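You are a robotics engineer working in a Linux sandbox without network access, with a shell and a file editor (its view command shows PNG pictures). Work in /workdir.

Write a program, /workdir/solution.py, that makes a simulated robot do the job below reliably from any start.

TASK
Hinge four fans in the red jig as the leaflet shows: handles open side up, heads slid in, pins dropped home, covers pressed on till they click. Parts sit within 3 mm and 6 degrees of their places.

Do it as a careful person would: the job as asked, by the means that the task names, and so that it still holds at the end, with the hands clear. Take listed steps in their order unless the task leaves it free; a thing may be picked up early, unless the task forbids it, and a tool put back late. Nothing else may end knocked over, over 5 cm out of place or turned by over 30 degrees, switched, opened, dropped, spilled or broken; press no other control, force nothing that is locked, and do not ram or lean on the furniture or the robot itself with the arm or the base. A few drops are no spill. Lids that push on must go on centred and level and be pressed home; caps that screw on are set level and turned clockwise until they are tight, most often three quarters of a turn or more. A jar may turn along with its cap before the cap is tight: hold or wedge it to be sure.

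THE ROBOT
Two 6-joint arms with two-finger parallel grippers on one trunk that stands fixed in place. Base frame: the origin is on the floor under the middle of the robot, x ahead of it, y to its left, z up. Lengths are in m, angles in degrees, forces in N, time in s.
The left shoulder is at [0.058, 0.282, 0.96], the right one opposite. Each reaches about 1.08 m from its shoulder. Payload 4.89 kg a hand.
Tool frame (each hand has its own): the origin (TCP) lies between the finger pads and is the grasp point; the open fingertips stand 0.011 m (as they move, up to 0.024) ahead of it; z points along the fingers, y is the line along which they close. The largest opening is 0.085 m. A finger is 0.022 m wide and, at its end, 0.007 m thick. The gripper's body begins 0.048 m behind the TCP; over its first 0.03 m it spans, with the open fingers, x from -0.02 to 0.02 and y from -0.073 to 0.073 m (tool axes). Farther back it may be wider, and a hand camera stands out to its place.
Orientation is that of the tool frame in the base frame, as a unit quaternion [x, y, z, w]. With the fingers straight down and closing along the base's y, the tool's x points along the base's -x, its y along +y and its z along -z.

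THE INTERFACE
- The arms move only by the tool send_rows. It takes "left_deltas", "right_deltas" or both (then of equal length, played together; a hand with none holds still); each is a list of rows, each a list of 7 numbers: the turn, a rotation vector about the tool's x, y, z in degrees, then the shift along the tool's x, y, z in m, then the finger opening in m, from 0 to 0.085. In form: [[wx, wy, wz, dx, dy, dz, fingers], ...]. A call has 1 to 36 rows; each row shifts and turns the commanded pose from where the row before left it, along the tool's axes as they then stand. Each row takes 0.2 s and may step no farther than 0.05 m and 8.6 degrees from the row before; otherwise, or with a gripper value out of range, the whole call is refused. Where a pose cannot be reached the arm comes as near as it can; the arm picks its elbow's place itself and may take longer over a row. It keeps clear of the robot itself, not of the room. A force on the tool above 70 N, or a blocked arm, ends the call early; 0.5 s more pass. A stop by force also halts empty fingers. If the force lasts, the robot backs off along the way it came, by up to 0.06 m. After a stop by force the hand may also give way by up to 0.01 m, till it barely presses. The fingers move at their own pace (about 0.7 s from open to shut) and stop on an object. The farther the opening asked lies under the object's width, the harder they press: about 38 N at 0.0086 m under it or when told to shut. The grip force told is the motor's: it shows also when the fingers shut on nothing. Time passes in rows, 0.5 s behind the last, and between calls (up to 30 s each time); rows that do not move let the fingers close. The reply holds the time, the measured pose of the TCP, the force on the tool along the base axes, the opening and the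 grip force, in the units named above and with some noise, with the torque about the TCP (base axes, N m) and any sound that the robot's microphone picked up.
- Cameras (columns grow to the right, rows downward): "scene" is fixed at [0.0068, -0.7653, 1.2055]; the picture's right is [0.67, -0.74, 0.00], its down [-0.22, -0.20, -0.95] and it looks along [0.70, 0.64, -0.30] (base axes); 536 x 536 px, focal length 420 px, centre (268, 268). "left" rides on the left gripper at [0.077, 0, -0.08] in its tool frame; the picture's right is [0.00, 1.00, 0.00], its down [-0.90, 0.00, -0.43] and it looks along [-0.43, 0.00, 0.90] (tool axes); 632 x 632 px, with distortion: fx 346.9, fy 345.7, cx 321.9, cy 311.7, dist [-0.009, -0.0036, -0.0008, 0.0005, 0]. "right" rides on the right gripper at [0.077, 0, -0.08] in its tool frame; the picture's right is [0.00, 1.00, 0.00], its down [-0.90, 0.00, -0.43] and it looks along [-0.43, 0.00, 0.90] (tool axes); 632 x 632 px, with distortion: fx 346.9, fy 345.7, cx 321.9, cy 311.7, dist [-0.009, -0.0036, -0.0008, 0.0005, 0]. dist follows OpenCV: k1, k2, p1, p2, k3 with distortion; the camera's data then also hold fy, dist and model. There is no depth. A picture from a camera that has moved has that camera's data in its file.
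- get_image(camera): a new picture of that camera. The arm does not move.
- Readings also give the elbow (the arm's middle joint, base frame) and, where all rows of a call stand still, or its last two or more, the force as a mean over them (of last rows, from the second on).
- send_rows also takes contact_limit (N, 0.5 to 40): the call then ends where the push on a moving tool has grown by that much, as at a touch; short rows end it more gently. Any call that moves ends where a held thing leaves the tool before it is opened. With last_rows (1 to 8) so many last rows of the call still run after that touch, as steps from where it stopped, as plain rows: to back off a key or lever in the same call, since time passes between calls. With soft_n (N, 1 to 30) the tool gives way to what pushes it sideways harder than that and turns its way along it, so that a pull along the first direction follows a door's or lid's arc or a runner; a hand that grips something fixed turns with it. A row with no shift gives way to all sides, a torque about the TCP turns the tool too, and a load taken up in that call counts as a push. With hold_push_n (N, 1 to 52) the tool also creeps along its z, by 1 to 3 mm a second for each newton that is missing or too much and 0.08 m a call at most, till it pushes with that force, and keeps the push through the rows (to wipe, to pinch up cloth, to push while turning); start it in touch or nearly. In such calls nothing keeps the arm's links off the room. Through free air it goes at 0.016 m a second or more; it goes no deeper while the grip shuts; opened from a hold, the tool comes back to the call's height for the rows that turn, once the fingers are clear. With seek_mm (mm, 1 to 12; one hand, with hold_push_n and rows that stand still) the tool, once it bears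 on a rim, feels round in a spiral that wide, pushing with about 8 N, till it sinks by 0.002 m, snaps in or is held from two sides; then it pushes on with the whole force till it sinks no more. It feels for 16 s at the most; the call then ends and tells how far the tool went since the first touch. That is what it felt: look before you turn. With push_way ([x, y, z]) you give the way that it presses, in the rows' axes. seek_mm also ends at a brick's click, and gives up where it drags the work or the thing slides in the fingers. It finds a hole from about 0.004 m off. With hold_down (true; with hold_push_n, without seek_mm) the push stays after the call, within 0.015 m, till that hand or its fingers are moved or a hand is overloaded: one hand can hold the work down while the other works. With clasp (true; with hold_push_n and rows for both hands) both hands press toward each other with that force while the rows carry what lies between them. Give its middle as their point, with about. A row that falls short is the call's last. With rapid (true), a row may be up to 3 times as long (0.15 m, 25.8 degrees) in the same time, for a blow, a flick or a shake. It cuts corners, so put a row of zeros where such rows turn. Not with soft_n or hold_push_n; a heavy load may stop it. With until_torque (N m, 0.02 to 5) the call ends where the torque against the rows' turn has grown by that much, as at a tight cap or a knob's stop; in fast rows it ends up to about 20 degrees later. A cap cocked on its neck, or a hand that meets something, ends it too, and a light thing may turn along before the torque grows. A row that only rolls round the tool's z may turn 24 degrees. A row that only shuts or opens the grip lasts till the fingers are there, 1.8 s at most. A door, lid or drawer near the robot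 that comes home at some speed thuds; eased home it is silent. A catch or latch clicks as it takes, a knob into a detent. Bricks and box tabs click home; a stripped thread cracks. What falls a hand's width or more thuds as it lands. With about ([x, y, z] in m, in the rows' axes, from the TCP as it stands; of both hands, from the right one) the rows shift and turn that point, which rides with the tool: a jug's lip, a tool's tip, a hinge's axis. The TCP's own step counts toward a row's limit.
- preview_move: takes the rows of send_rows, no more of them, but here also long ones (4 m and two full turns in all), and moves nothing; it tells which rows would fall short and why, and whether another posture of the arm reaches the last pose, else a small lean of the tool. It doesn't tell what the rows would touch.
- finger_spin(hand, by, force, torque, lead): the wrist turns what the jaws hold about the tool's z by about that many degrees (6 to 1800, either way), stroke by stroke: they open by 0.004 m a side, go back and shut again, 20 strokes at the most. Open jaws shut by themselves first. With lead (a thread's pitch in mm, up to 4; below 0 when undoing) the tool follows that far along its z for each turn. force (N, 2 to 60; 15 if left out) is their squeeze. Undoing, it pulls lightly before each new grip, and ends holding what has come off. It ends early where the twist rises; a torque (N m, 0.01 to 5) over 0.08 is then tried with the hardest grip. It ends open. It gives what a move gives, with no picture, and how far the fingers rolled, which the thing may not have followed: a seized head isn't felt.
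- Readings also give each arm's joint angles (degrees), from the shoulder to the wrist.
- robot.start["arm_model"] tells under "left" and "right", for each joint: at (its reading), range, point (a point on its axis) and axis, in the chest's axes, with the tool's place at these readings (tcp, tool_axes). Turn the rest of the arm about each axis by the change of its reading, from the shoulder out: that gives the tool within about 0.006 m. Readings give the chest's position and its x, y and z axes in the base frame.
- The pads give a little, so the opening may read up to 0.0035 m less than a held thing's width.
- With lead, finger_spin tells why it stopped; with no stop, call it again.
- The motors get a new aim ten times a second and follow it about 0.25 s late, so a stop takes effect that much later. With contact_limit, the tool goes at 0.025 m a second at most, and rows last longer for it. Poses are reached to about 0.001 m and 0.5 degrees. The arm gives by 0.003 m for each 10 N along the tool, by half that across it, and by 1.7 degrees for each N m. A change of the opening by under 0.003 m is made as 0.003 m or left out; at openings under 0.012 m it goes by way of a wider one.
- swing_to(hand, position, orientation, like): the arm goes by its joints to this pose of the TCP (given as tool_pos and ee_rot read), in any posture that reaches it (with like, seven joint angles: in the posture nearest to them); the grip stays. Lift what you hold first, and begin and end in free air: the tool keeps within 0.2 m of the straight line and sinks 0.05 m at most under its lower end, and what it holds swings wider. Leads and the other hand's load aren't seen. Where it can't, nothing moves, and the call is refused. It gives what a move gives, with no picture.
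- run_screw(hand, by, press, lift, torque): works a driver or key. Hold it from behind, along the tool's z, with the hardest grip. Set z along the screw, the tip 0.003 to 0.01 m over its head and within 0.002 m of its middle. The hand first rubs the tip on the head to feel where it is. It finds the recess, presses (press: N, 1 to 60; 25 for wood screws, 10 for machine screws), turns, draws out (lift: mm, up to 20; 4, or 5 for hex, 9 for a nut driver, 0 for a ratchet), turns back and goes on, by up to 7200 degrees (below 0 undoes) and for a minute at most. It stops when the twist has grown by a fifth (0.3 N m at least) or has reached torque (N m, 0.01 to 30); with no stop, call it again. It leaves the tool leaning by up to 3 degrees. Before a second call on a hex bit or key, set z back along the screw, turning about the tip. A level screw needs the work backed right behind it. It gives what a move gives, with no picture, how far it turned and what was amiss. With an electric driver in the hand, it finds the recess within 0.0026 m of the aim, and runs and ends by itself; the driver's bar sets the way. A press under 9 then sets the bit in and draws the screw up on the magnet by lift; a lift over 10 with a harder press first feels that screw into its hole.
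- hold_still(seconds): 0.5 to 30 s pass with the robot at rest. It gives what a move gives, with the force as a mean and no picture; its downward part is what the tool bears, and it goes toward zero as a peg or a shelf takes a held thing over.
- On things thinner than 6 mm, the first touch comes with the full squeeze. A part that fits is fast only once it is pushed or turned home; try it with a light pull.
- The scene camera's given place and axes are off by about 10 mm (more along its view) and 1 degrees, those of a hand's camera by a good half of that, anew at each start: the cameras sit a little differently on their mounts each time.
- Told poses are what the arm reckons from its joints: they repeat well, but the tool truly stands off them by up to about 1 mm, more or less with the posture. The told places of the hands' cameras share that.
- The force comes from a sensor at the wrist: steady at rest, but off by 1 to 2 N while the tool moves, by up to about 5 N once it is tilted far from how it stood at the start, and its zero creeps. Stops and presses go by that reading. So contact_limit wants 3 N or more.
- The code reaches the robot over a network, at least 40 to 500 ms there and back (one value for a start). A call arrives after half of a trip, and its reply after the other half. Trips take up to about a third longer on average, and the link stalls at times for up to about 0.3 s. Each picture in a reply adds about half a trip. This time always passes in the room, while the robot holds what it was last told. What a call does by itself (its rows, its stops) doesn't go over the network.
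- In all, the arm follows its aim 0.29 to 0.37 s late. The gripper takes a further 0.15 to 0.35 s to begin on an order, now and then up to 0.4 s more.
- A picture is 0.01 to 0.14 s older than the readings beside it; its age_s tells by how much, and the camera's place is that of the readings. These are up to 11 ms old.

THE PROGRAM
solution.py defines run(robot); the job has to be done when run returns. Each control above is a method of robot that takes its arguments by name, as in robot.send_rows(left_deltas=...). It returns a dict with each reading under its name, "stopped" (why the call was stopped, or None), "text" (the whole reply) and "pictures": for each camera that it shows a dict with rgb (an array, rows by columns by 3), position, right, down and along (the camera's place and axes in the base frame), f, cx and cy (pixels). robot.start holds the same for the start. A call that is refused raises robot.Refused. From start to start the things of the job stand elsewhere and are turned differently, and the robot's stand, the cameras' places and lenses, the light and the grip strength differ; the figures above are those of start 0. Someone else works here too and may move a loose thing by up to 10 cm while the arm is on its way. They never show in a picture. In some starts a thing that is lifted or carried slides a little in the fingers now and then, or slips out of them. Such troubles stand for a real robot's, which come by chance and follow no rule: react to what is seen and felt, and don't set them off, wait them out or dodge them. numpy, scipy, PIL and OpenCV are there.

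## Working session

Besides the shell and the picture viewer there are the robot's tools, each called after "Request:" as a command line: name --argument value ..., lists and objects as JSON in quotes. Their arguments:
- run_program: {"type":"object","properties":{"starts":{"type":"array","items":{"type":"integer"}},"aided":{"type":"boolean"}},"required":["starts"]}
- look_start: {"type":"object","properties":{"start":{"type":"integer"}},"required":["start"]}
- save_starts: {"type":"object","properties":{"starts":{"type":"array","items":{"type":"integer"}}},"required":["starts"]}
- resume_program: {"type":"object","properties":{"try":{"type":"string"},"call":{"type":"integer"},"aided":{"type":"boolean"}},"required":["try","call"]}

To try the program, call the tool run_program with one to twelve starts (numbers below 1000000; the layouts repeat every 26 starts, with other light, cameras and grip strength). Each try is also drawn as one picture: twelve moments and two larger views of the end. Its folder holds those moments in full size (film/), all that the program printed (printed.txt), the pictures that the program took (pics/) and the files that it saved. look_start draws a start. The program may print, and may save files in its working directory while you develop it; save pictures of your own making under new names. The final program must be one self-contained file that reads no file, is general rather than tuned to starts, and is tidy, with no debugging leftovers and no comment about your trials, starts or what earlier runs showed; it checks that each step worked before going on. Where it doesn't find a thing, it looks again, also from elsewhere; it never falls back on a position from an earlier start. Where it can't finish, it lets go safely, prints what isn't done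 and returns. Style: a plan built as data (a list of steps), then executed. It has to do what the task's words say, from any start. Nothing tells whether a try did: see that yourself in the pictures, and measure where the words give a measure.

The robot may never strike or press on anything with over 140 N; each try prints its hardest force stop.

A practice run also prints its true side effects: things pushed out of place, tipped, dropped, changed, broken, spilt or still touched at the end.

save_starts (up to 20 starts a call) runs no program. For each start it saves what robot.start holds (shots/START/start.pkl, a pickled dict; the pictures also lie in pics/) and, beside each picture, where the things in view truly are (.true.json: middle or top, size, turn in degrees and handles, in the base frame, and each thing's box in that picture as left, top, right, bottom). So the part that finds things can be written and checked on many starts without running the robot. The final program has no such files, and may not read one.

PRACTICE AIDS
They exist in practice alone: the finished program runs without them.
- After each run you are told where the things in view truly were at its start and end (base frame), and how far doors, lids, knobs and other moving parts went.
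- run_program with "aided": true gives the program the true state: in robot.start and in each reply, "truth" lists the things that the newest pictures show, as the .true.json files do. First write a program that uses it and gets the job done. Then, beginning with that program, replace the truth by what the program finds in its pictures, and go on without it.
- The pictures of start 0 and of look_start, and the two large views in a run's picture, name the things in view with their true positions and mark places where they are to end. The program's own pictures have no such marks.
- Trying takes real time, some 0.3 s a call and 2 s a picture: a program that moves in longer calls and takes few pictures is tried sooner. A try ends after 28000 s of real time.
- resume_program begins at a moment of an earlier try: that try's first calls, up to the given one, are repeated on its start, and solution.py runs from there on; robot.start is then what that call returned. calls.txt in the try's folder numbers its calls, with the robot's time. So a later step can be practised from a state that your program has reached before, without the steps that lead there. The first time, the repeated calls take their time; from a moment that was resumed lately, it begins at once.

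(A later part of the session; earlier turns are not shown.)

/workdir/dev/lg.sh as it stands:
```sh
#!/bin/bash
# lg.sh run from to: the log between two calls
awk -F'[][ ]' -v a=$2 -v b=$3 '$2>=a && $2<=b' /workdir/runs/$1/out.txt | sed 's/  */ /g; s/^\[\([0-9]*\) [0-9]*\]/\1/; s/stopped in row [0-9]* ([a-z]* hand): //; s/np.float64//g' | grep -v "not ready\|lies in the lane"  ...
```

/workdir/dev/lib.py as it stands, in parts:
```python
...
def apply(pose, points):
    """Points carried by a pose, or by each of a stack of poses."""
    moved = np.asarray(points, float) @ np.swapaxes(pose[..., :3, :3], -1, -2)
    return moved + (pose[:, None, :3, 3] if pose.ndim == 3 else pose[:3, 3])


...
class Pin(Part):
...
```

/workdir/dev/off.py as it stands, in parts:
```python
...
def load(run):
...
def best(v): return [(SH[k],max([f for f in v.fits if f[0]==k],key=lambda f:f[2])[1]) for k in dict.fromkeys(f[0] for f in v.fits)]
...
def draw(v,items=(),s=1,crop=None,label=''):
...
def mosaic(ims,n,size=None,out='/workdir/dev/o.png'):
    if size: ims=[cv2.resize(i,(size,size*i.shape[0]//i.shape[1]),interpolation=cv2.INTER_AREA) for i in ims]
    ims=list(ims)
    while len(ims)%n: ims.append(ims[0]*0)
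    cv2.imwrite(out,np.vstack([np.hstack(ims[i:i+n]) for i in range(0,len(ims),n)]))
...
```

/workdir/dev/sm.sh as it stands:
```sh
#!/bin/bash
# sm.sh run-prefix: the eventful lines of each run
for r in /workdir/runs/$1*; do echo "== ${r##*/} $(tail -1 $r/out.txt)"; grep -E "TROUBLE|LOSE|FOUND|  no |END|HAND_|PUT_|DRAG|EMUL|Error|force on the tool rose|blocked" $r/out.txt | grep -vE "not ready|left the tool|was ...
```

Request:
run_program --starts '[26,27,28,29]'

```text
start 26: the program ran to its end; ended at 1300 s after 535 calls; force stops 0; side effects: none; picture: runs/031_start26/film.png
truly, at the start (base frame, m): open fan handle middle [0.908, 0.061, 0.779], turned 168.0 degrees; loose fan head middle [0.781, -0.412, 0.792], turned -2.0 degrees; hinge pin middle [0.685, -0.184, 0.78], turned -80.0 degrees; open fan handle middle [0.914, 0.118, 0.779], turned 0.0 degrees; loose fan head middle [0.906, -0.418, 0.792], turned -2.0 degrees; hinge pin middle [0.691, -0.224, 0.78], turned -80.0 degrees; open fan handle middle [1.023, 0.201, 0.779], turned 62.0 degrees; loose fan head middle [0.778, -0.502, 0.792], turned -2.0 degrees; hinge pin middle [0.698, -0.263, 0.78], turned -80.0 degrees; open fan handle middle [0.918, 0.305, 0.779], turned 175.0 degrees; loose fan head middle [0.902, -0.508, 0.792], turned -2.0 degrees; hinge pin middle [0.705, -0.303, 0.78], turned -80.0 degrees; grey handle cover middle [0.739, 0.076, 0.774], turned 2.0 degrees; grey handle cover middle [0.738, 0.127, 0.774], turned 2.0 degrees; grey handle cover middle [0.736, 0.178, 0.774], turned 2.0 degrees; grey handle cover middle [0.735, 0.229, 0.774], turned 1.0 degrees
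truly, at the end (base frame, m): open fan handle middle [0.808, -0.305, 0.794], turned 0.0 degrees; loose fan head middle [0.886, -0.129, 0.794], turned 0.0 degrees; open fan handle middle [0.809, -0.215, 0.794], turned 0.0 degrees; loose fan head middle [0.886, -0.04, 0.794], turned 0.0 degrees; open fan handle middle [0.809, -0.125, 0.794], turned 0.0 degrees; loose fan head middle [0.885, -0.31, 0.794], turned 0.0 degrees; open fan handle middle [0.808, -0.035, 0.794], turned 0.0 degrees; loose fan head middle [0.886, -0.219, 0.794], turned 0.0 degrees; grey handle cover middle [0.809, -0.215, 0.814], turned 0.0 degrees; grey handle cover middle [0.809, -0.125, 0.814], turned 0.0 degrees; grey handle cover middle [0.808, -0.035, 0.814], turned -1.0 degrees; grey handle cover middle [0.735, 0.229, 0.774], turned 1.0 degrees; spray bottle middle [0.82, 0.45, 0.895], turned -90.0 degrees
truly, parts that move: kitchen scale tare button slides from 0 (shut) to 2 (open) mm: -0 at the start, -0 to -0 on the way, -0 at the end; spray bottle trigger turns from 0 (shut) to 20 (open) degrees: -0 at the start, -0 to -0 on the way, -0 at the end
Not done: mount Pin -135.0 - no loose pin is within reach
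Not done: press_home Pin -135.0 - no pin lies in the lane
Not done: mount Cover -135.0 - the lane is not ready for it
Not done: press_home Cover -135.0 - the lane is not ready for it

start 27: the program ran to its end; ended at 1506 s after 576 calls; force stops 0; side effects: none; picture: runs/031_start27/film.png
truly, at the start (base frame, m): open fan handle middle [0.911, 0.05, 0.779], turned 0.0 degrees; loose fan head middle [0.819, -0.448, 0.792], turned 12.0 degrees; hinge pin middle [0.689, -0.178, 0.78], turned -100.0 degrees; open fan handle middle [0.877, 0.112, 0.779], turned 29.0 degrees; loose fan head middle [0.941, -0.422, 0.792], turned 12.0 degrees; hinge pin middle [0.682, -0.217, 0.78], turned -100.0 degrees; open fan handle middle [1.063, 0.175, 0.779], turned -111.0 degrees; loose fan head middle [0.838, -0.536, 0.792], turned 12.0 degrees; hinge pin middle [0.675, -0.257, 0.78], turned -100.0 degrees; open fan handle middle [0.926, 0.266, 0.779], turned -121.0 degrees; loose fan head middle [0.96, -0.51, 0.792], turned 12.0 degrees; hinge pin middle [0.668, -0.296, 0.78], turned -100.0 degrees; grey handle cover middle [0.733, 0.069, 0.774], turned 1.0 degrees; grey handle cover middle [0.732, 0.12, 0.774], turned 1.0 degrees; grey handle cover middle [0.731, 0.171, 0.774], turned 1.0 degrees; grey handle cover middle [0.731, 0.222, 0.774], turned 0.0 degrees
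truly, at the end (base frame, m): open fan handle middle [0.808, -0.305, 0.794], turned 0.0 degrees; loose fan head middle [0.886, -0.13, 0.794], turned 0.0 degrees; hinge pin middle [0.854, -0.078, 0.769], turned -169.0 degrees; open fan handle middle [0.809, -0.215, 0.794], turned 0.0 degrees; loose fan head middle [0.887, -0.04, 0.794], turned 0.0 degrees; open fan handle middle [0.809, -0.035, 0.794], turned 0.0 degrees; loose fan head middle [0.885, -0.309, 0.794], turned 0.0 degrees; open fan handle middle [0.809, -0.125, 0.794], turned 0.0 degrees; loose fan head middle [0.886, -0.219, 0.794], turned 0.0 degrees; grey handle cover middle [0.809, -0.215, 0.814], turned 0.0 degrees; grey handle cover middle [0.809, -0.125, 0.814], turned 0.0 degrees; grey handle cover middle [0.809, -0.035, 0.814], turned 0.0 degrees; grey handle cover middle [0.731, 0.222, 0.774], turned 0.0 degrees; spray bottle middle [0.82, 0.45, 0.895], turned -90.0 degrees
truly, parts that move: kitchen scale tare button slides from 0 (shut) to 2 (open) mm: -0 at the start, -0 to -0 on the way, -0 at the end; spray bottle trigger turns from 0 (shut) to 20 (open) degrees: -0 at the start, -0 to -0 on the way, -0 at the end
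Not done: mount Pin -135.0 - no loose pin is within reach
Not done: press_home Pin -135.0 - no pin lies in the lane
Not done: mount Cover -135.0 - the lane is not ready for it
Not done: press_home Cover -135.0 - the lane is not ready for it

start 28: the program ran to its end; ended at 1259 s after 507 calls; force stops 0; side effects: none; picture: runs/031_start28/film.png
truly, at the start (base frame, m): open fan handle middle [0.834, 0.192, 0.779], turned 82.0 degrees; loose fan head middle [0.797, -0.489, 0.792], turned 4.0 degrees; hinge pin middle [0.71, -0.187, 0.78], turned -91.0 degrees; open fan handle middle [0.907, 0.085, 0.779], turned 22.0 degrees; loose fan head middle [0.922, -0.48, 0.792], turned 4.0 degrees; hinge pin middle [0.709, -0.227, 0.78], turned -91.0 degrees; open fan handle middle [0.817, 0.009, 0.779], turned -179.0 degrees; loose fan head middle [0.804, -0.579, 0.792], turned 4.0 degrees; hinge pin middle [0.708, -0.267, 0.78], turned -91.0 degrees; open fan handle middle [1.037, 0.175, 0.779], turned -83.0 degrees; loose fan head middle [0.929, -0.569, 0.792], turned 4.0 degrees; hinge pin middle [0.707, -0.307, 0.78], turned -91.0 degrees; grey handle cover middle [0.746, 0.056, 0.774], turned 5.0 degrees; grey handle cover middle [0.741, 0.106, 0.774], turned 5.0 degrees; grey handle cover middle [0.737, 0.157, 0.774], turned 5.0 degrees; grey handle cover middle [0.732, 0.208, 0.774], turned 4.0 degrees
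truly, at the end (base frame, m): open fan handle middle [0.809, -0.175, 0.794], turned 0.0 degrees; loose fan head middle [0.887, -0.179, 0.794], turned -1.0 degrees; open fan handle middle [0.809, -0.265, 0.794], turned 0.0 degrees; loose fan head middle [0.886, -0.09, 0.794], turned 0.0 degrees; open fan handle middle [0.808, -0.356, 0.794], turned 0.0 degrees; loose fan head middle [0.886, -0.36, 0.794], turned 0.0 degrees; open fan handle middle [0.809, -0.085, 0.794], turned 0.0 degrees; loose fan head middle [0.886, -0.27, 0.794], turned 0.0 degrees; grey handle cover middle [0.809, -0.265, 0.814], turned 0.0 degrees; grey handle cover middle [0.809, -0.175, 0.814], turned 1.0 degrees; grey handle cover middle [0.809, -0.085, 0.814], turned 0.0 degrees; grey handle cover middle [0.732, 0.208, 0.774], turned 4.0 degrees; spray bottle middle [0.82, 0.4, 0.895], turned -90.0 degrees
truly, parts that move: kitchen scale tare button slides from 0 (shut) to 2 (open) mm: -0 at the start, -0 to -0 on the way, -0 at the end; spray bottle trigger turns from 0 (shut) to 20 (open) degrees: -0 at the start, -0 to -0 on the way, -0 at the end
Not done: mount Pin -135.0 - no loose pin is within reach
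Not done: press_home Pin -135.0 - no pin lies in the lane
Not done: mount Cover -135.0 - the lane is not ready for it
Not done: press_home Cover -135.0 - the lane is not ready for it

start 29: the program ran to its end; ended at 1109 s after 448 calls; force stops 0; side effects: none; picture: runs/031_start29/film.png
truly, at the start (base frame, m): open fan handle middle [0.882, 0.026, 0.779], turned 106.0 degrees; loose fan head middle [0.758, -0.553, 0.792], turned 3.0 degrees; hinge pin middle [0.676, -0.283, 0.78], turned -85.0 degrees; open fan handle middle [1.021, 0.049, 0.779], turned 15.0 degrees; loose fan head middle [0.882, -0.548, 0.792], turned 3.0 degrees; hinge pin middle [0.679, -0.323, 0.78], turned -85.0 degrees; open fan handle middle [0.935, 0.196, 0.779], turned -148.0 degrees; loose fan head middle [0.762, -0.643, 0.792], turned 3.0 degrees; hinge pin middle [0.682, -0.363, 0.78], turned -85.0 degrees; open fan handle middle [0.915, 0.116, 0.779], turned 6.0 degrees; loose fan head middle [0.886, -0.638, 0.792], turned 3.0 degrees; hinge pin middle [0.685, -0.403, 0.78], turned -85.0 degrees; grey handle cover middle [0.747, -0.05, 0.774], turned 7.0 degrees; grey handle cover middle [0.741, 0.001, 0.774], turned 7.0 degrees; grey handle cover middle [0.735, 0.051, 0.774], turned 7.0 degrees; grey handle cover middle [0.729, 0.102, 0.774], turned 6.0 degrees
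truly, at the end (base frame, m): open fan handle middle [0.809, -0.225, 0.794], turned 0.0 degrees; loose fan head middle [0.886, -0.229, 0.794], turned 0.0 degrees; open fan handle middle [0.809, -0.315, 0.794], turned 0.0 degrees; loose fan head middle [0.886, -0.139, 0.794], turned 0.0 degrees; open fan handle middle [0.809, -0.135, 0.794], turned 0.0 degrees; loose fan head middle [0.886, -0.409, 0.794], turned 0.0 degrees; open fan handle middle [0.809, -0.405, 0.794], turned 1.0 degrees; loose fan head middle [0.886, -0.319, 0.794], turned 0.0 degrees; grey handle cover middle [0.809, -0.405, 0.814], turned 1.0 degrees; grey handle cover middle [0.809, -0.315, 0.814], turned 0.0 degrees; grey handle cover middle [0.809, -0.225, 0.814], turned 0.0 degrees; grey handle cover middle [0.809, -0.135, 0.814], turned 0.0 degrees; pin block middle [0.681, -0.343, 0.769], turned -85.0 degrees; spray bottle middle [0.82, 0.35, 0.895], turned -90.0 degrees
truly, parts that move: kitchen scale tare button slides from 0 (shut) to 2 (open) mm: -0 at the start, -0 to -0 on the way, -0 at the end; spray bottle trigger turns from 0 (shut) to 20 (open) degrees: -0 at the start, -0 to -0 on the way, -0 at the end
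```

```bash
cd /workdir; N=26 dev/sm.sh 031 | grep -v "END ('spot"
```

```text
== 031_start26 [535 1300] RESULT 28 of 32
201 DROP pin
216 FOUND pin v62-66 [ 1. 172. 15.] [ -5.4 166.2 9.3 0. -87.3 -179.2]
266 DROP pin
281 FOUND pin v76-80 [46. 46. 15.] [ 55.9 11.7 8.9 -0. -87.6 -157.3]
281 DRAG plan ('right', ([31.5, 1.6, 35.4, 0. , 0. , 60. ]), ([-14., -6., 0.])) 1.3
285 LOSE pin None [ 42. 6. 8.9 -0. -87.6 -157.3] had to be drawn into the open (0.81, 223)
295 FOUND pin v81-85 [27. -0. 15.] [ 42.6 6.5 9.6 -0. -87.1 -156.8]
295 DRAG plan ('right', ([31.3, 3.1, 37.7, 0. , 0. , 60. ]), ([-15., -1., 0.])) 1.3
299 LOSE pin None [ 27.6 5.8 9.6 -0. -87.1 -156.8] had to be drawn into the open (0.85, 270)
309 FOUND pin v86-90 [13. -0. 15.] [ 30.6 4.8 8.9 0. -87.6 -158.3]
352 DROP pin
367 FOUND pin v100-104 [-85. -74. 15.] [-111.2 -93.4 36.9 -0. 0. -0. ]
394 DROP pin
409 FOUND pin v111-115 [ 45. -135. 15.] [ 68.8 -173.4 18.1 -0. -71.1 177.4]
409 DRAG plan ('right', ([ 69.5, -189. , 44.2, 15. , 0. , -30. ]), ([-29., -6., 0.])) 1.1
413 LOSE pin None [ 39.5 -179.9 18.1 -0. -71.1 177.4] had to be drawn into the open (0.96, 600)
423 FOUND pin v116-120 [ 24. -179. 15.] [ 67.5 -171.1 19.8 -0. -67.7 -176.5]
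423 DRAG plan ('right', ([ 59.9, -189.5, 42.6, 0. , -20. , 90. ]), ([-29., -6., 0.])) 1.1
427 LOSE pin None [ 38.3 -177.6 19.8 -0. -67.7 -176.5] had to be drawn into the open (0.83, 246)
437 FOUND pin v121-125 [ 23. -178. 15.] [ 68. -171.5 20.2 0. -67.3 -179. ]
437 DRAG plan ('right', ([ 60.3, -189.9, 43. , 0. , 20. , -90. ]), ([-29., -6., 0.])) 1.1
442 LOSE pin None [ 38.8 -178. 20.2 0. -67.3 -179. ] had to be drawn into the open (0.8, 243)
452 FOUND pin v126-130 [ 24. -178. 15.] [ 68.2 -170.4 19.3 0. -68. -175.2]
== 031_start27 [576 1506] RESULT 28 of 32
211 DROP pin
226 FOUND pin v65-69 [-85. 154. 15.] [-87.4 130.8 2.6 -0. -87.9 -86.8]
285 TROUBLE the pin does not go in
286 PUT_DOWN
301 FOUND pin v80-84 [ 0. 213. 15.] [ 4.3 256.1 3.6 0. -87.1 -97.3]
349 LOSE pin 135.0 [ 46. 134.8 54.2 -0. -0. -0. ] does not go home (1.0, 92)
359 FOUND pin v94-98 [ 46. 135. 15.] [ 52.8 68.3 9.6 0. -87.1 102.3]
369 FOUND pin v99-103 [49. 84. 15.] [ 52.9 68.2 9.3 0. -87.4 101.8]
369 DRAG plan ('right', ([ 44.5, 85.4, 34.8, 15. , 0. , -90. ]), ([-9., 12., 0.])) 1.3
374 LOSE pin None [ 43.8 80.1 9.3 0. -87.4 101.8] had to be drawn into the open (0.89, 549)
384 FOUND pin v104-108 [41. 96. 15.] [ 48.1 76.4 8.6 0. -87.9 99.6]
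384 DRAG plan None 1.6
390 DROP pin
405 FOUND pin v110-114 [-125. -47. 15.] [-126.9 -47.1 37. 0. 0. 0. ]
405 DRAG plan None 1.7
425 DRAG plan None 1.7
432 DROP pin
447 FOUND pin v120-124 [-125. -86. 15.] [-134. -85. 36.5 -2.8 0.1 -0. ]
472 DROP pin
487 FOUND pin v130-134 [-125. -126. 15.] [-141.2 -125.6 36.5 0. -0. -0. ]
506 TROUBLE no loose pin is within reach
== 031_start28 [507 1259] RESULT 28 of 32
91 LOSE handle None [ 24. 412.1 -0. 0.1 -0. 81.9] is not where it was (0.06, 127)
102 FOUND handle v34-38 [ 24. 412. 15.] [ 99.4 418.5 -1.1 0.4 -0.1 46.9]
113 FOUND handle v39-43 [100. 418. 15.] [ 99.4 418.6 -0.9 0.3 -0.1 46.8]
224 DROP pin
239 FOUND pin v72-76 [-100. 33. 15.] [-99. 33.2 37.2 -0.7 2.1 -0. ]
266 DROP pin
281 FOUND pin v83-87 [45. 45. 15.] [ 43.5 15.3 9.6 -0. -87.1 -90.3]
291 FOUND pin v88-92 [43. -1. 15.] [ 43.7 15.2 8.9 0. -87.6 -90.7]
300 LOSE pin None [ 44.6 14.6 8.9 0. -87.7 -90.7] did not come between the fingers (0.39, 64)
310 FOUND pin v94-98 [44. -1. 15.] [ 51. 15.1 8.8 -0. -87.8 -93.9]
310 DRAG plan None 1.4
318 DROP pin
333 FOUND pin v101-105 [45. 46. 15.] [ 50.5 21.5 9.1 0. -87.5 -164.9]
333 DRAG plan None 1.3
333 DRAG plan ('right', ([ 28.9, 10.4, 35.5, 0. , 0. , -90. ]), ([-24., -18., 0.])) 1.1
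338 LOSE pin None [ 26.7 3.2 9.1 0. -87.5 -164.9] had to be drawn into the open (0.81, 221)
348 FOUND pin v106-110 [11. -1. 15.] [ 26.5 6.2 9.5 0. -87.2 -165.9]
348 DRAG plan None 1.3
351 LOSE pin None [ 26.5 6.2 9.5 0. -87.2 -165.9] is not where it was (0.34, 50)
361 FOUND pin v112-116 [11. 2. 15.] [ 26.4 5.9 8.6 -0. -87.9 -165.8]
361 DRAG plan None 1.3
404 DROP pin
419 FOUND pin v126-130 [-85. -70. 15.] [-102.5 -86.8 37.3 0. 0. 0. ]
438 TROUBLE no loose pin is within reach
== 031_start29 [448 1109] RESULT 32 of 32
205 DROP pin
220 FOUND pin v62-66 [-85. -13. 15.] [-132.6 -11.7 37.2 -3.8 2.7 -0.2]
230 FOUND pin v67-71 [-133. -13. 15.] [-132.6 -11.9 37.5 -3.6 1.8 -0.1]
257 DROP pin
272 FOUND pin v78-82 [46. 46. 15.] [45.1 45.6 54.1 0.1 -0. -0. ]
283 DROP pin
298 FOUND pin v85-89 [-125. -92. 15.] [-125.4 -92.3 37.5 -1.9 4. -0.1]
325 DROP pin
340 FOUND pin v96-100 [ -51. -172. 15.] [ -85.7 -148.9 32.7 -2. 0.3 -0. ]
```

```bash
cd /workdir; W=170 N=32 dev/lg.sh 031_start27 226 250; echo ...; W=170 N=40 dev/lg.sh 031_start27 301 349; echo; W=170 N=12 dev/lg.sh 031_start28 291 300;  W=170 N=12 dev/lg.sh 031_start28 348 353; sed -n 1,181p src/a_geometry.py | grep -n "^def \|^class \|    def "
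```

```text
226 FOUND pin v65-69 [-85. 154. 15.] [-87.4 130.8 2.6 -0. -87.9 -86.8]
226 grip pin left cost 13.3 at [-87.4 130.8 2.6 -0. -87.9 -86.8] start 1.0 4.0 hold 61 3.0 lean 50
230 see pin v70 [-86.9 128.8 2.6 0.6 -87.9 -86.8] d [ 0.11 0.31 -2. 0.56 0.05 -0. ] sc 0.47 76
233 left STOP touch at [-87.3 137.87 24.58] F [-2.3 -0.4 1.2] w 11.1
236 load pin v71 d [-4.48 -0.2 -0.16 -0.38 0.01 0.31] sc [0.61, 0.53] w 6.7
239 load pin v72 d [-0. 0.6 1.18 -0.25 0.01 -0.51] sc [0.79, 0.79] w 6.7
239 see handle v72 [ -0.5 134.5 15. -0.1 -0. 0.2] d [ 0.18 -0.05 0.24 -0.08 0.04 0.11] sc 0.97 113
240 ease left 0.05 [-0.39 0.83 -0.16] F [-1.9 -0.1 -0.4]
241 left STOP touch at [ 44.77 160.4 94.37] F [-1.4 0. 0.3] w 6.7
241 ease left 12.96 [-0.52 0.82 12.93] F [-1.4 0. 0.3]
245 load pin v73 d [-0. 0.04 0.06 0.07 0. -0.04] sc [0.77, 0.83] w 6.7
245 see handle v73 [ -0.2 134.9 15. -0.1 -0. 0.2] d [ 0.28 0.36 -0.02 -0.01 -0.01 0. ] sc 0.97 112
246 ease left 0.02 [-0.06 -0.56 0.08] F [-1.8 -0.2 0.3]
247 left STOP touch at [ 45.97 161.3 94.17] F [-2.2 -0.3 0. ] w 6.7
247 ease left 12.7 [ 0.01 -0.17 12.7 ] F [-2.2 -0.3 0. ]
...
301 FOUND pin v80-84 [ 0. 213. 15.] [ 4.3 256.1 3.6 0. -87.1 -97.3]
301 grip pin left cost 20.3 at [ 4.3 256.1 3.6 0. -87.1 -97.3] start 0.0 10.0 hold 84 0.0 lean 3
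303 see pin v85 [ 4.3 255.8 3.5 0.2 -87.2 -97.5] d [-0.04 0.05 -0.29 0.08 -0.03 -0.01] sc 0.58 50
306 left STOP touch at [ -2.64 239.72 23.73] F [0.4 1.4 1.1] w 42.4
309 load pin v86 d [-0.39 -0.06 0.32 0.24 0.06 -0. ] sc [0.93, 0.91] w 32.3
309 END ('spot', (17.4)) [ -7. 206. 3.5 0. -87. 0. ]
311 load pin v87 d [ 0.09 0.05 -0.26 -0.21 0.06 0. ] sc [1.0, 1.0] w 32.3
312 left STOP touch at [ 10.04 201.01 24.54] F [-0.2 1.2 1.8] w 32.3
312 ease left 1.78 [ 1.77 -0.19 0.16] F [-0.2 1.2 1.8]
315 grip pin right cost 10.2 at [ -7. 206. 3.5 0. -87. 0. ] start 0.0 10.0 hold 61 3.0 lean 49
320 see pin v88 [ -7.3 206.3 3.6 -0.2 -86.9 -0. ] d [ 0.04 0.34 0.33 -0.26 0.07 -0. ] sc 0.66 64
323 right STOP touch at [-15.33 206.1 24.19] F [ 1.4 -2.1 1.2] w 16.8
326 load pin v89 d [-9.09 -0.11 -0.69 0.05 -0.49 0.19] sc [0.45, 0.61] w 6.7
328 load pin v90 d [-0.07 0.37 -1.9 0.93 0.59 -0.36] sc [0.55, 0.84] w 6.7
328 see handle v90 [ -0.1 134.5 14.8 -0. -0. -0.4] d [ 0.08 -0.75 0.07 0.14 0.01 0.04] sc 0.96 114
329 ease left -0.6 [-0.39 0.33 -0.7 ] F [0. 0.4 0.9]
330 right STOP touch at [ 45.9 105.47 95.74] F [0.3 0.3 0.6] w 6.7
330 ease left 14.28 [-0.58 0.43 14.26] F [0.3 0.3 0.6]
334 load pin v91 d [-0. -0.06 0.15 -0.3 -0. 0.06] sc [0.71, 0.72] w 6.7
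334 see handle v91 [ 0.1 134.8 14.9 -0. -0. -0. ] d [ 0.11 0.34 0.08 -0.01 -0.04 0.33] sc 0.96 114
335 ease left -0.17 [ 0.24 -0.14 -0.21] F [ 0.2 -0.1 0.7]
336 ease left 0.45 [0.15 0.59 0.45] F [0.3 0. 0.8]
339 STEP press_home pin 135.0
341 right STOP touch at [ 50.42 134.85 79.13] F [-0.4 -0.5 0.3] w 0.0
343 press 8 N: height over seat -0.53
344 see handle v92 [ -0.5 135. 14.7 -0. -0. 0.6] d [-0.55 0.12 -0.21 -0. 0.02 0.65] sc 0.97 95
346 right STOP touch at [ 50.92 135.16 79.03] F [-0.5 -0.1 0.7] w 0.0
348 press 20 N: height over seat -1.23
349 see handle v93 [ -0.4 134.8 14.4 -0. -0. 0.2] d [ 0.14 -0.16 -0.35 -0. 0.02 -0.43] sc 1.0 92
349 LOSE pin 135.0 [ 46. 134.8 54.2 -0. -0. -0. ] does not go home (1.0, 92)
349 TROUBLE the pin does not go home
349 STEP mount pin 135.0
349 SEARCH pin [ 46. 134.8 54.2 -0. -0. -0. ] from v 94

291 FOUND pin v88-92 [43. -1. 15.] [ 43.7 15.2 8.9 0. -87.6 -90.7]
291 grip pin right cost 24.5 at [ 43.7 15.2 8.9 0. -87.6 -90.7] start 1.0 4.0 hold 62 0.0 lean 12
294 see pin v93 [ 44.6 14.6 8.9 0. -87.7 -90.7] d [-0.02 0.84 -0.65 0.04 -0.07 0. ] sc 0.39 64
297 right STOP touch at [44.69 1.17 33.48] F [-1. -1.1 0.2] w 8.4
300 LOSE pin None [ 44.6 14.6 8.9 0. -87.7 -90.7] did not come between the fingers (0.39, 64)
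300 TROUBLE the pin did not come between the fingers
300 STEP mount pin 45.0
300 SEARCH pin [ 44.6 14.6 8.9 0. -87.7 -90.7] from v 94
348 FOUND pin v106-110 [11. -1. 15.] [ 26.5 6.2 9.5 0. -87.2 -165.9]
348 DRAG plan None 1.3
348 grip pin right cost 20.5 at [ 26.5 6.2 9.5 0. -87.2 -165.9] start 0.0 10.0 hold 80 0.0 lean 3
351 LOSE pin None [ 26.5 6.2 9.5 0. -87.2 -165.9] is not where it was (0.34, 50)
351 TROUBLE the pin is not where it was
351 STEP mount pin 45.0
351 SEARCH pin [ 26.5 6.2 9.5 0. -87.2 -165.9] from v 112
19:class Trouble(Exception):
30:def frame(position=NONE, rotvec=NONE):
38:def shift(x=0.0, y=0.0, z=0.0):
42:def turn(axis, angle):
46:def frames(twists):
54:def grid(x=(0,), y=(0,), z=(0,), roll=(0,), pitch=(0,), yaw=(0,)):
59:def span(reach, step):
63:def inverse(pose):
67:def apply(pose, points):
73:def twist(pose):
78:def apart(a, b):
84:def sits(pose, seat, distance, angle):
90:def unit(vectors):
94:def wrap(angle):
98:def heading(pose):
102:def leaning(tool):
107:def pointing(yaw=0.0, tilt=0.0):
112:def levelled(pose, point=NONE):
119:def about(point, moves):
124:def outside(gaps):
129:class Box:
132:    def __init__(self, low, high, pose=ORIGIN, radius=0.0):
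137:    def moved(self, pose, margin=0.0):
140:    def lattice(self, step=14.0):
149:    def distance(self, points):
157:    def hides(self, eye, points):
166:def room_round(points, sizes, obstacles):
```

```bash
cd /workdir/dev; python3 - <<'E'
from off import *
V=load('031_start27')
ims=[]
for n in (70,71,72,73,88,89,90,91):
    v=V[n]; pin=[(s,p) for s,p in best(v) if s is Pin.shape]
    c=apply(v.tool,(0,0,30))
    ims.append(draw(v,pin,s=4,crop=(c,150)))
mosaic(ims,4,450)
E
```

```text
(no output)
```

View /workdir/dev/o.png

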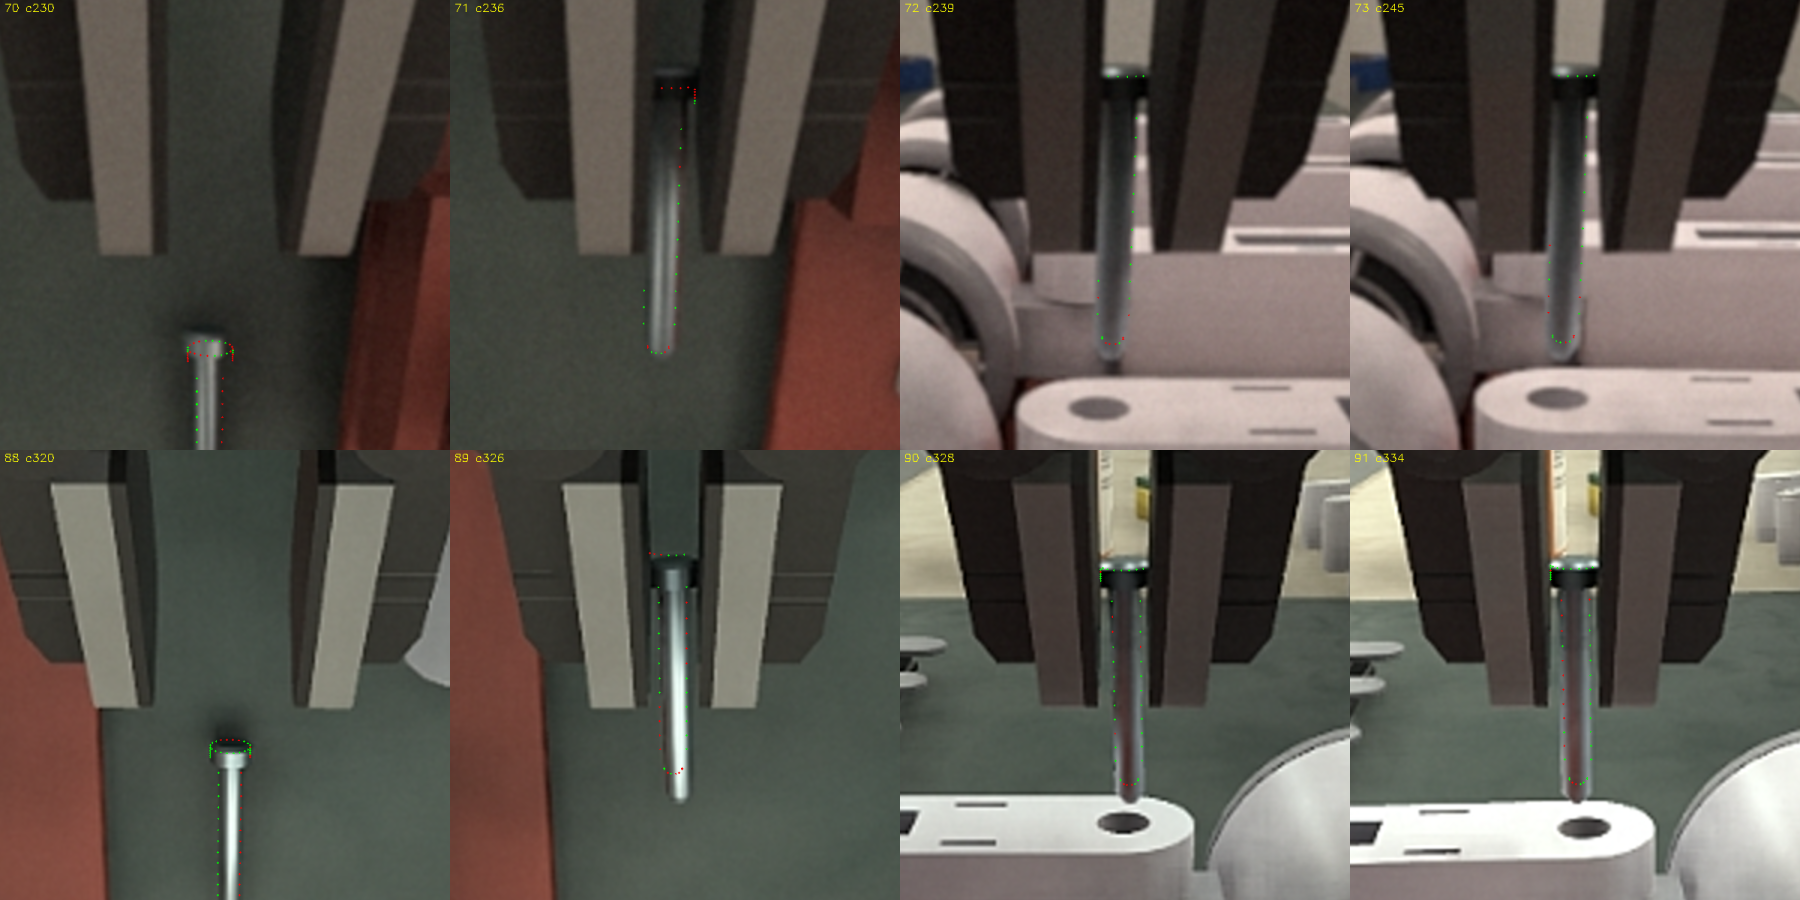

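```bash
cd /workdir; sed -n 100,181p src/a_geometry.py; sed -n 130,215p src/c_vision.py
```

```text
def leaning(tool):
    """The angle of the fingers from straight down."""
    return np.degrees(np.arccos(np.clip(-tool[..., 2, 2], -1, 1)))


def pointing(yaw=0.0, tilt=0.0):
    """Tool axes with the fingers down, turned by yaw and tilted to point away from the camera's side."""
    return turn(Z, yaw) @ turn(Y, -tilt) @ DOWN


def levelled(pose, point=NONE):
    """In the frame of a pose: the frame at the point whose axes are the world's."""
    level = inverse(pose)
    level[:3, 3] = point
    return level


def about(point, moves):
    """The moves, made about this point instead of the origin."""
    return shift(*point) @ moves @ shift(*-np.array(point))


def outside(gaps):
    """Distance from a box, given how far a point lies beyond each pair of its faces."""
    return np.linalg.norm(np.maximum(gaps, 0), axis=-1) + np.minimum(gaps.max(-1), 0)


class Box:
    """A box between two corners, given in the frame of a pose. Its edges along z may be rounded."""

    def __init__(self, low, high, pose=ORIGIN, radius=0.0):
        self.low, self.high = np.minimum(low, high).astype(float), np.maximum(low, high).astype(float)
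        self.pose, self.back, self.radius = pose, inverse(pose), radius
        self.corners = apply(pose, list(product(*zip(self.low, self.high))))

    def moved(self, pose, margin=0.0):
        return Box(self.low - margin, self.high + margin, pose @ self.pose, self.radius)

    def lattice(self, step=14.0):
        """Points spread evenly over and through the box."""
        counts = np.ceil((self.high - self.low) / step).astype(int) + 1
        points = np.array(list(product(*map(np.linspace, self.low, self.high, counts))))
        inset = self.radius * (X + Y)
        core = np.clip(points, self.low + inset, self.high - inset)
        length = np.minimum(np.linalg.norm(points - core, axis=1, keepdims=True), self.radius)
        return apply(self.pose, core + length * unit(points - core))

    def distance(self, points):
        """Distance of points from the box, below zero inside."""
        local = apply(self.back, points)
        gaps = np.maximum(self.low - local, local - self.high)
        if self.radius:
            gaps = np.stack([outside(gaps[..., :2] + self.radius) - self.radius, gaps[..., 2]], -1)
        return outside(gaps)

    def hides(self, eye, points):
        """Which of the points lie behind the box, seen from the eye."""
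        local = apply(self.back, points)
        ray = apply(self.back, eye) - local + 1e-9
        a, b = (self.low - local) / ray, (self.high - local) / ray
        enter, leave = np.minimum(a, b).max(-1), np.maximum(a, b).min(-1)
        return (leave > np.maximum(enter, 0.005)) & (enter < 1)


def room_round(points, sizes, obstacles):
    """For each row of balls, the least distance of any of them from the obstacles, up to 20."""
    flat, sizes = points.reshape(-1, 3), np.broadcast_to(sizes, points.shape[:2]).ravel()
    order = np.argsort(flat[:, 2] - sizes)
    flat, sizes, room = flat[order], sizes[order], np.full(len(order), 20.0)
    x, y, bottoms, reach = flat[:, 0].copy(), flat[:, 1].copy(), flat[:, 2] - sizes, sizes + 20
    for box in obstacles:
        low, high = box.corners.min(0), box.corners.max(0)
        few = slice(np.searchsorted(bottoms, high[2] + 20))
        near = np.flatnonzero((y[few] > low[1] - reach[few]) & (y[few] < high[1] + reach[few]))
        near = near[(x[near] > low[0] - reach[near]) & (x[near] < high[0] + reach[near])]
        room[near] = np.minimum(room[near], box.distance(flat[near]) - sizes[near])
    room[order] = room.copy()
    return room.reshape(points.shape[:2]).min(1)


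        worth = np.where((at >= before) & (at > after), np.sqrt(np.maximum(at, 0)), 0)
        worth = worth * np.exp(-0.5 * (steps[2:-2] / reach) ** 2)
        best = np.arange(len(pixels)), worth.argmax(1)
        bend = np.minimum(before[best] - 2 * at[best] + after[best], -1e-6)
        offsets = steps[2:-2][best[1]] + np.clip(0.25 * (before[best] - after[best]) / bend, -0.5, 0.5)
        return offsets, np.where(worth[best] > 0, at[best], 0), profile.min(1) > 238


class Fit(namedtuple('Fit', 'pose score count')):
    """A pose, the share of the shape's edge points that have an edge under them, and how many points show."""

    @property
    def merit(self):
        return (self.score - 0.4) * self.count


LEAST_CONTRAST = 4.0


def fit(shape, pose, views, slack, reaches=(4, 3, 2, 1.5, 1.5), screens=(), pivot=ORIGIN):
    """Move the shape until its edges lie on those in the pictures.

    slack tells how far it may be off, along and about the axes of the pivot, a frame that rides on the shape.
    """
    start, stiffness = pose @ pivot, 1 / np.array(slack, float) ** 2
    score = count = 0
    for reach in reaches:
        axes, rows = pose @ pivot, [np.zeros((0, 9))]
        for view in views:
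            points, pixels, normals, sides = view.edges(shape, pose, screens)
            if len(points):
                pull = np.stack([((view.project(points + 0.1 * axis) - pixels) * normals).sum(1) * 10
                                 for axis in axes[:3, :3].T], 1)
                rows.append(np.column_stack([pull, np.radians(np.cross(apply(inverse(axes), points), pull)),
                                             *view.nearest_edges(shape.layer, pixels, normals, sides, reach)]))
        rows = np.vstack(rows)
        slopes, offsets, found, glare = rows[:, :6], rows[:, 6], rows[:, 7] > LEAST_CONTRAST, rows[:, 8] > 0
        drift, step = twist(inverse(start) @ axes), np.zeros(6)
        for width in (1.0, 0.5, 0.25, 0.2, 0.2):
            weights = found / (1 + ((offsets - slopes @ step) / (width * reach)) ** 2)
            step = np.linalg.solve(slopes.T @ (slopes * weights[:, None]) + np.diag(stiffness),
                                   slopes.T @ (weights * offsets) - stiffness * drift)
        pose = axes @ frame(step[:3], step[3:]) @ inverse(pivot)
        near = np.maximum(0.7, 0.3 * np.linalg.norm(slopes[:, :3], axis=1))
        hits = found & (np.abs(offsets - slopes @ step) < near)
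        count = (hits | ~glare).sum()
        score = hits.sum() / max(count, 20)
    return Fit(pose, score, count)


def hunt(shape, pose, views, moves, blur=2.0, screens=()):
    """The pose after that one of the moves which lays the shape best on the pictures' edges."""
    total = np.zeros(len(moves))
    for view in views:
        points, _, normals, sides = view.edges(shape, pose, screens)
        if not len(points):
            continue
        few = slice(None, None, 1 + len(points) // 250)
        soft = cv2.GaussianBlur(view.layer(shape.layer), (0, 0), blur)
        pixels = view.project(apply(pose @ moves, apply(inverse(pose), points[few])))
        slope = sum(sample(cv2.Sobel(soft, -1, 1 - k, k, scale=blur / 8), pixels) * normals[few, k] for k in (0, 1))
        total += np.tanh(np.where(sides[few] == 0, np.abs(slope), slope * sides[few]) / 12).sum(1)
    return pose @ moves[total.argmax()]


class Sheet:
    """A level sheet of square cells, onto which pictures are laid."""

    def __init__(self, middle, half_x, half_y, cell):
        self.cell = cell
        x, y = np.meshgrid(span(half_x, cell), span(half_y, cell))
        self.points = np.stack([x, y, 0 * x], -1) + middle

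    def laid(self, view, name):
        """The layer seen from straight above, and where the picture has it."""
        pixels = view.project(self.points)
        return sample(view.layer(name), pixels), sample(view.free_of([]), pixels) > 0.99


def rotated(pattern, angle):
    middle = (np.array(pattern.shape[::-1]) - 1) / 2
    return cv2.warpAffine(pattern, cv2.getRotationMatrix2D(tuple(middle), -angle, 1), pattern.shape[::-1])
```

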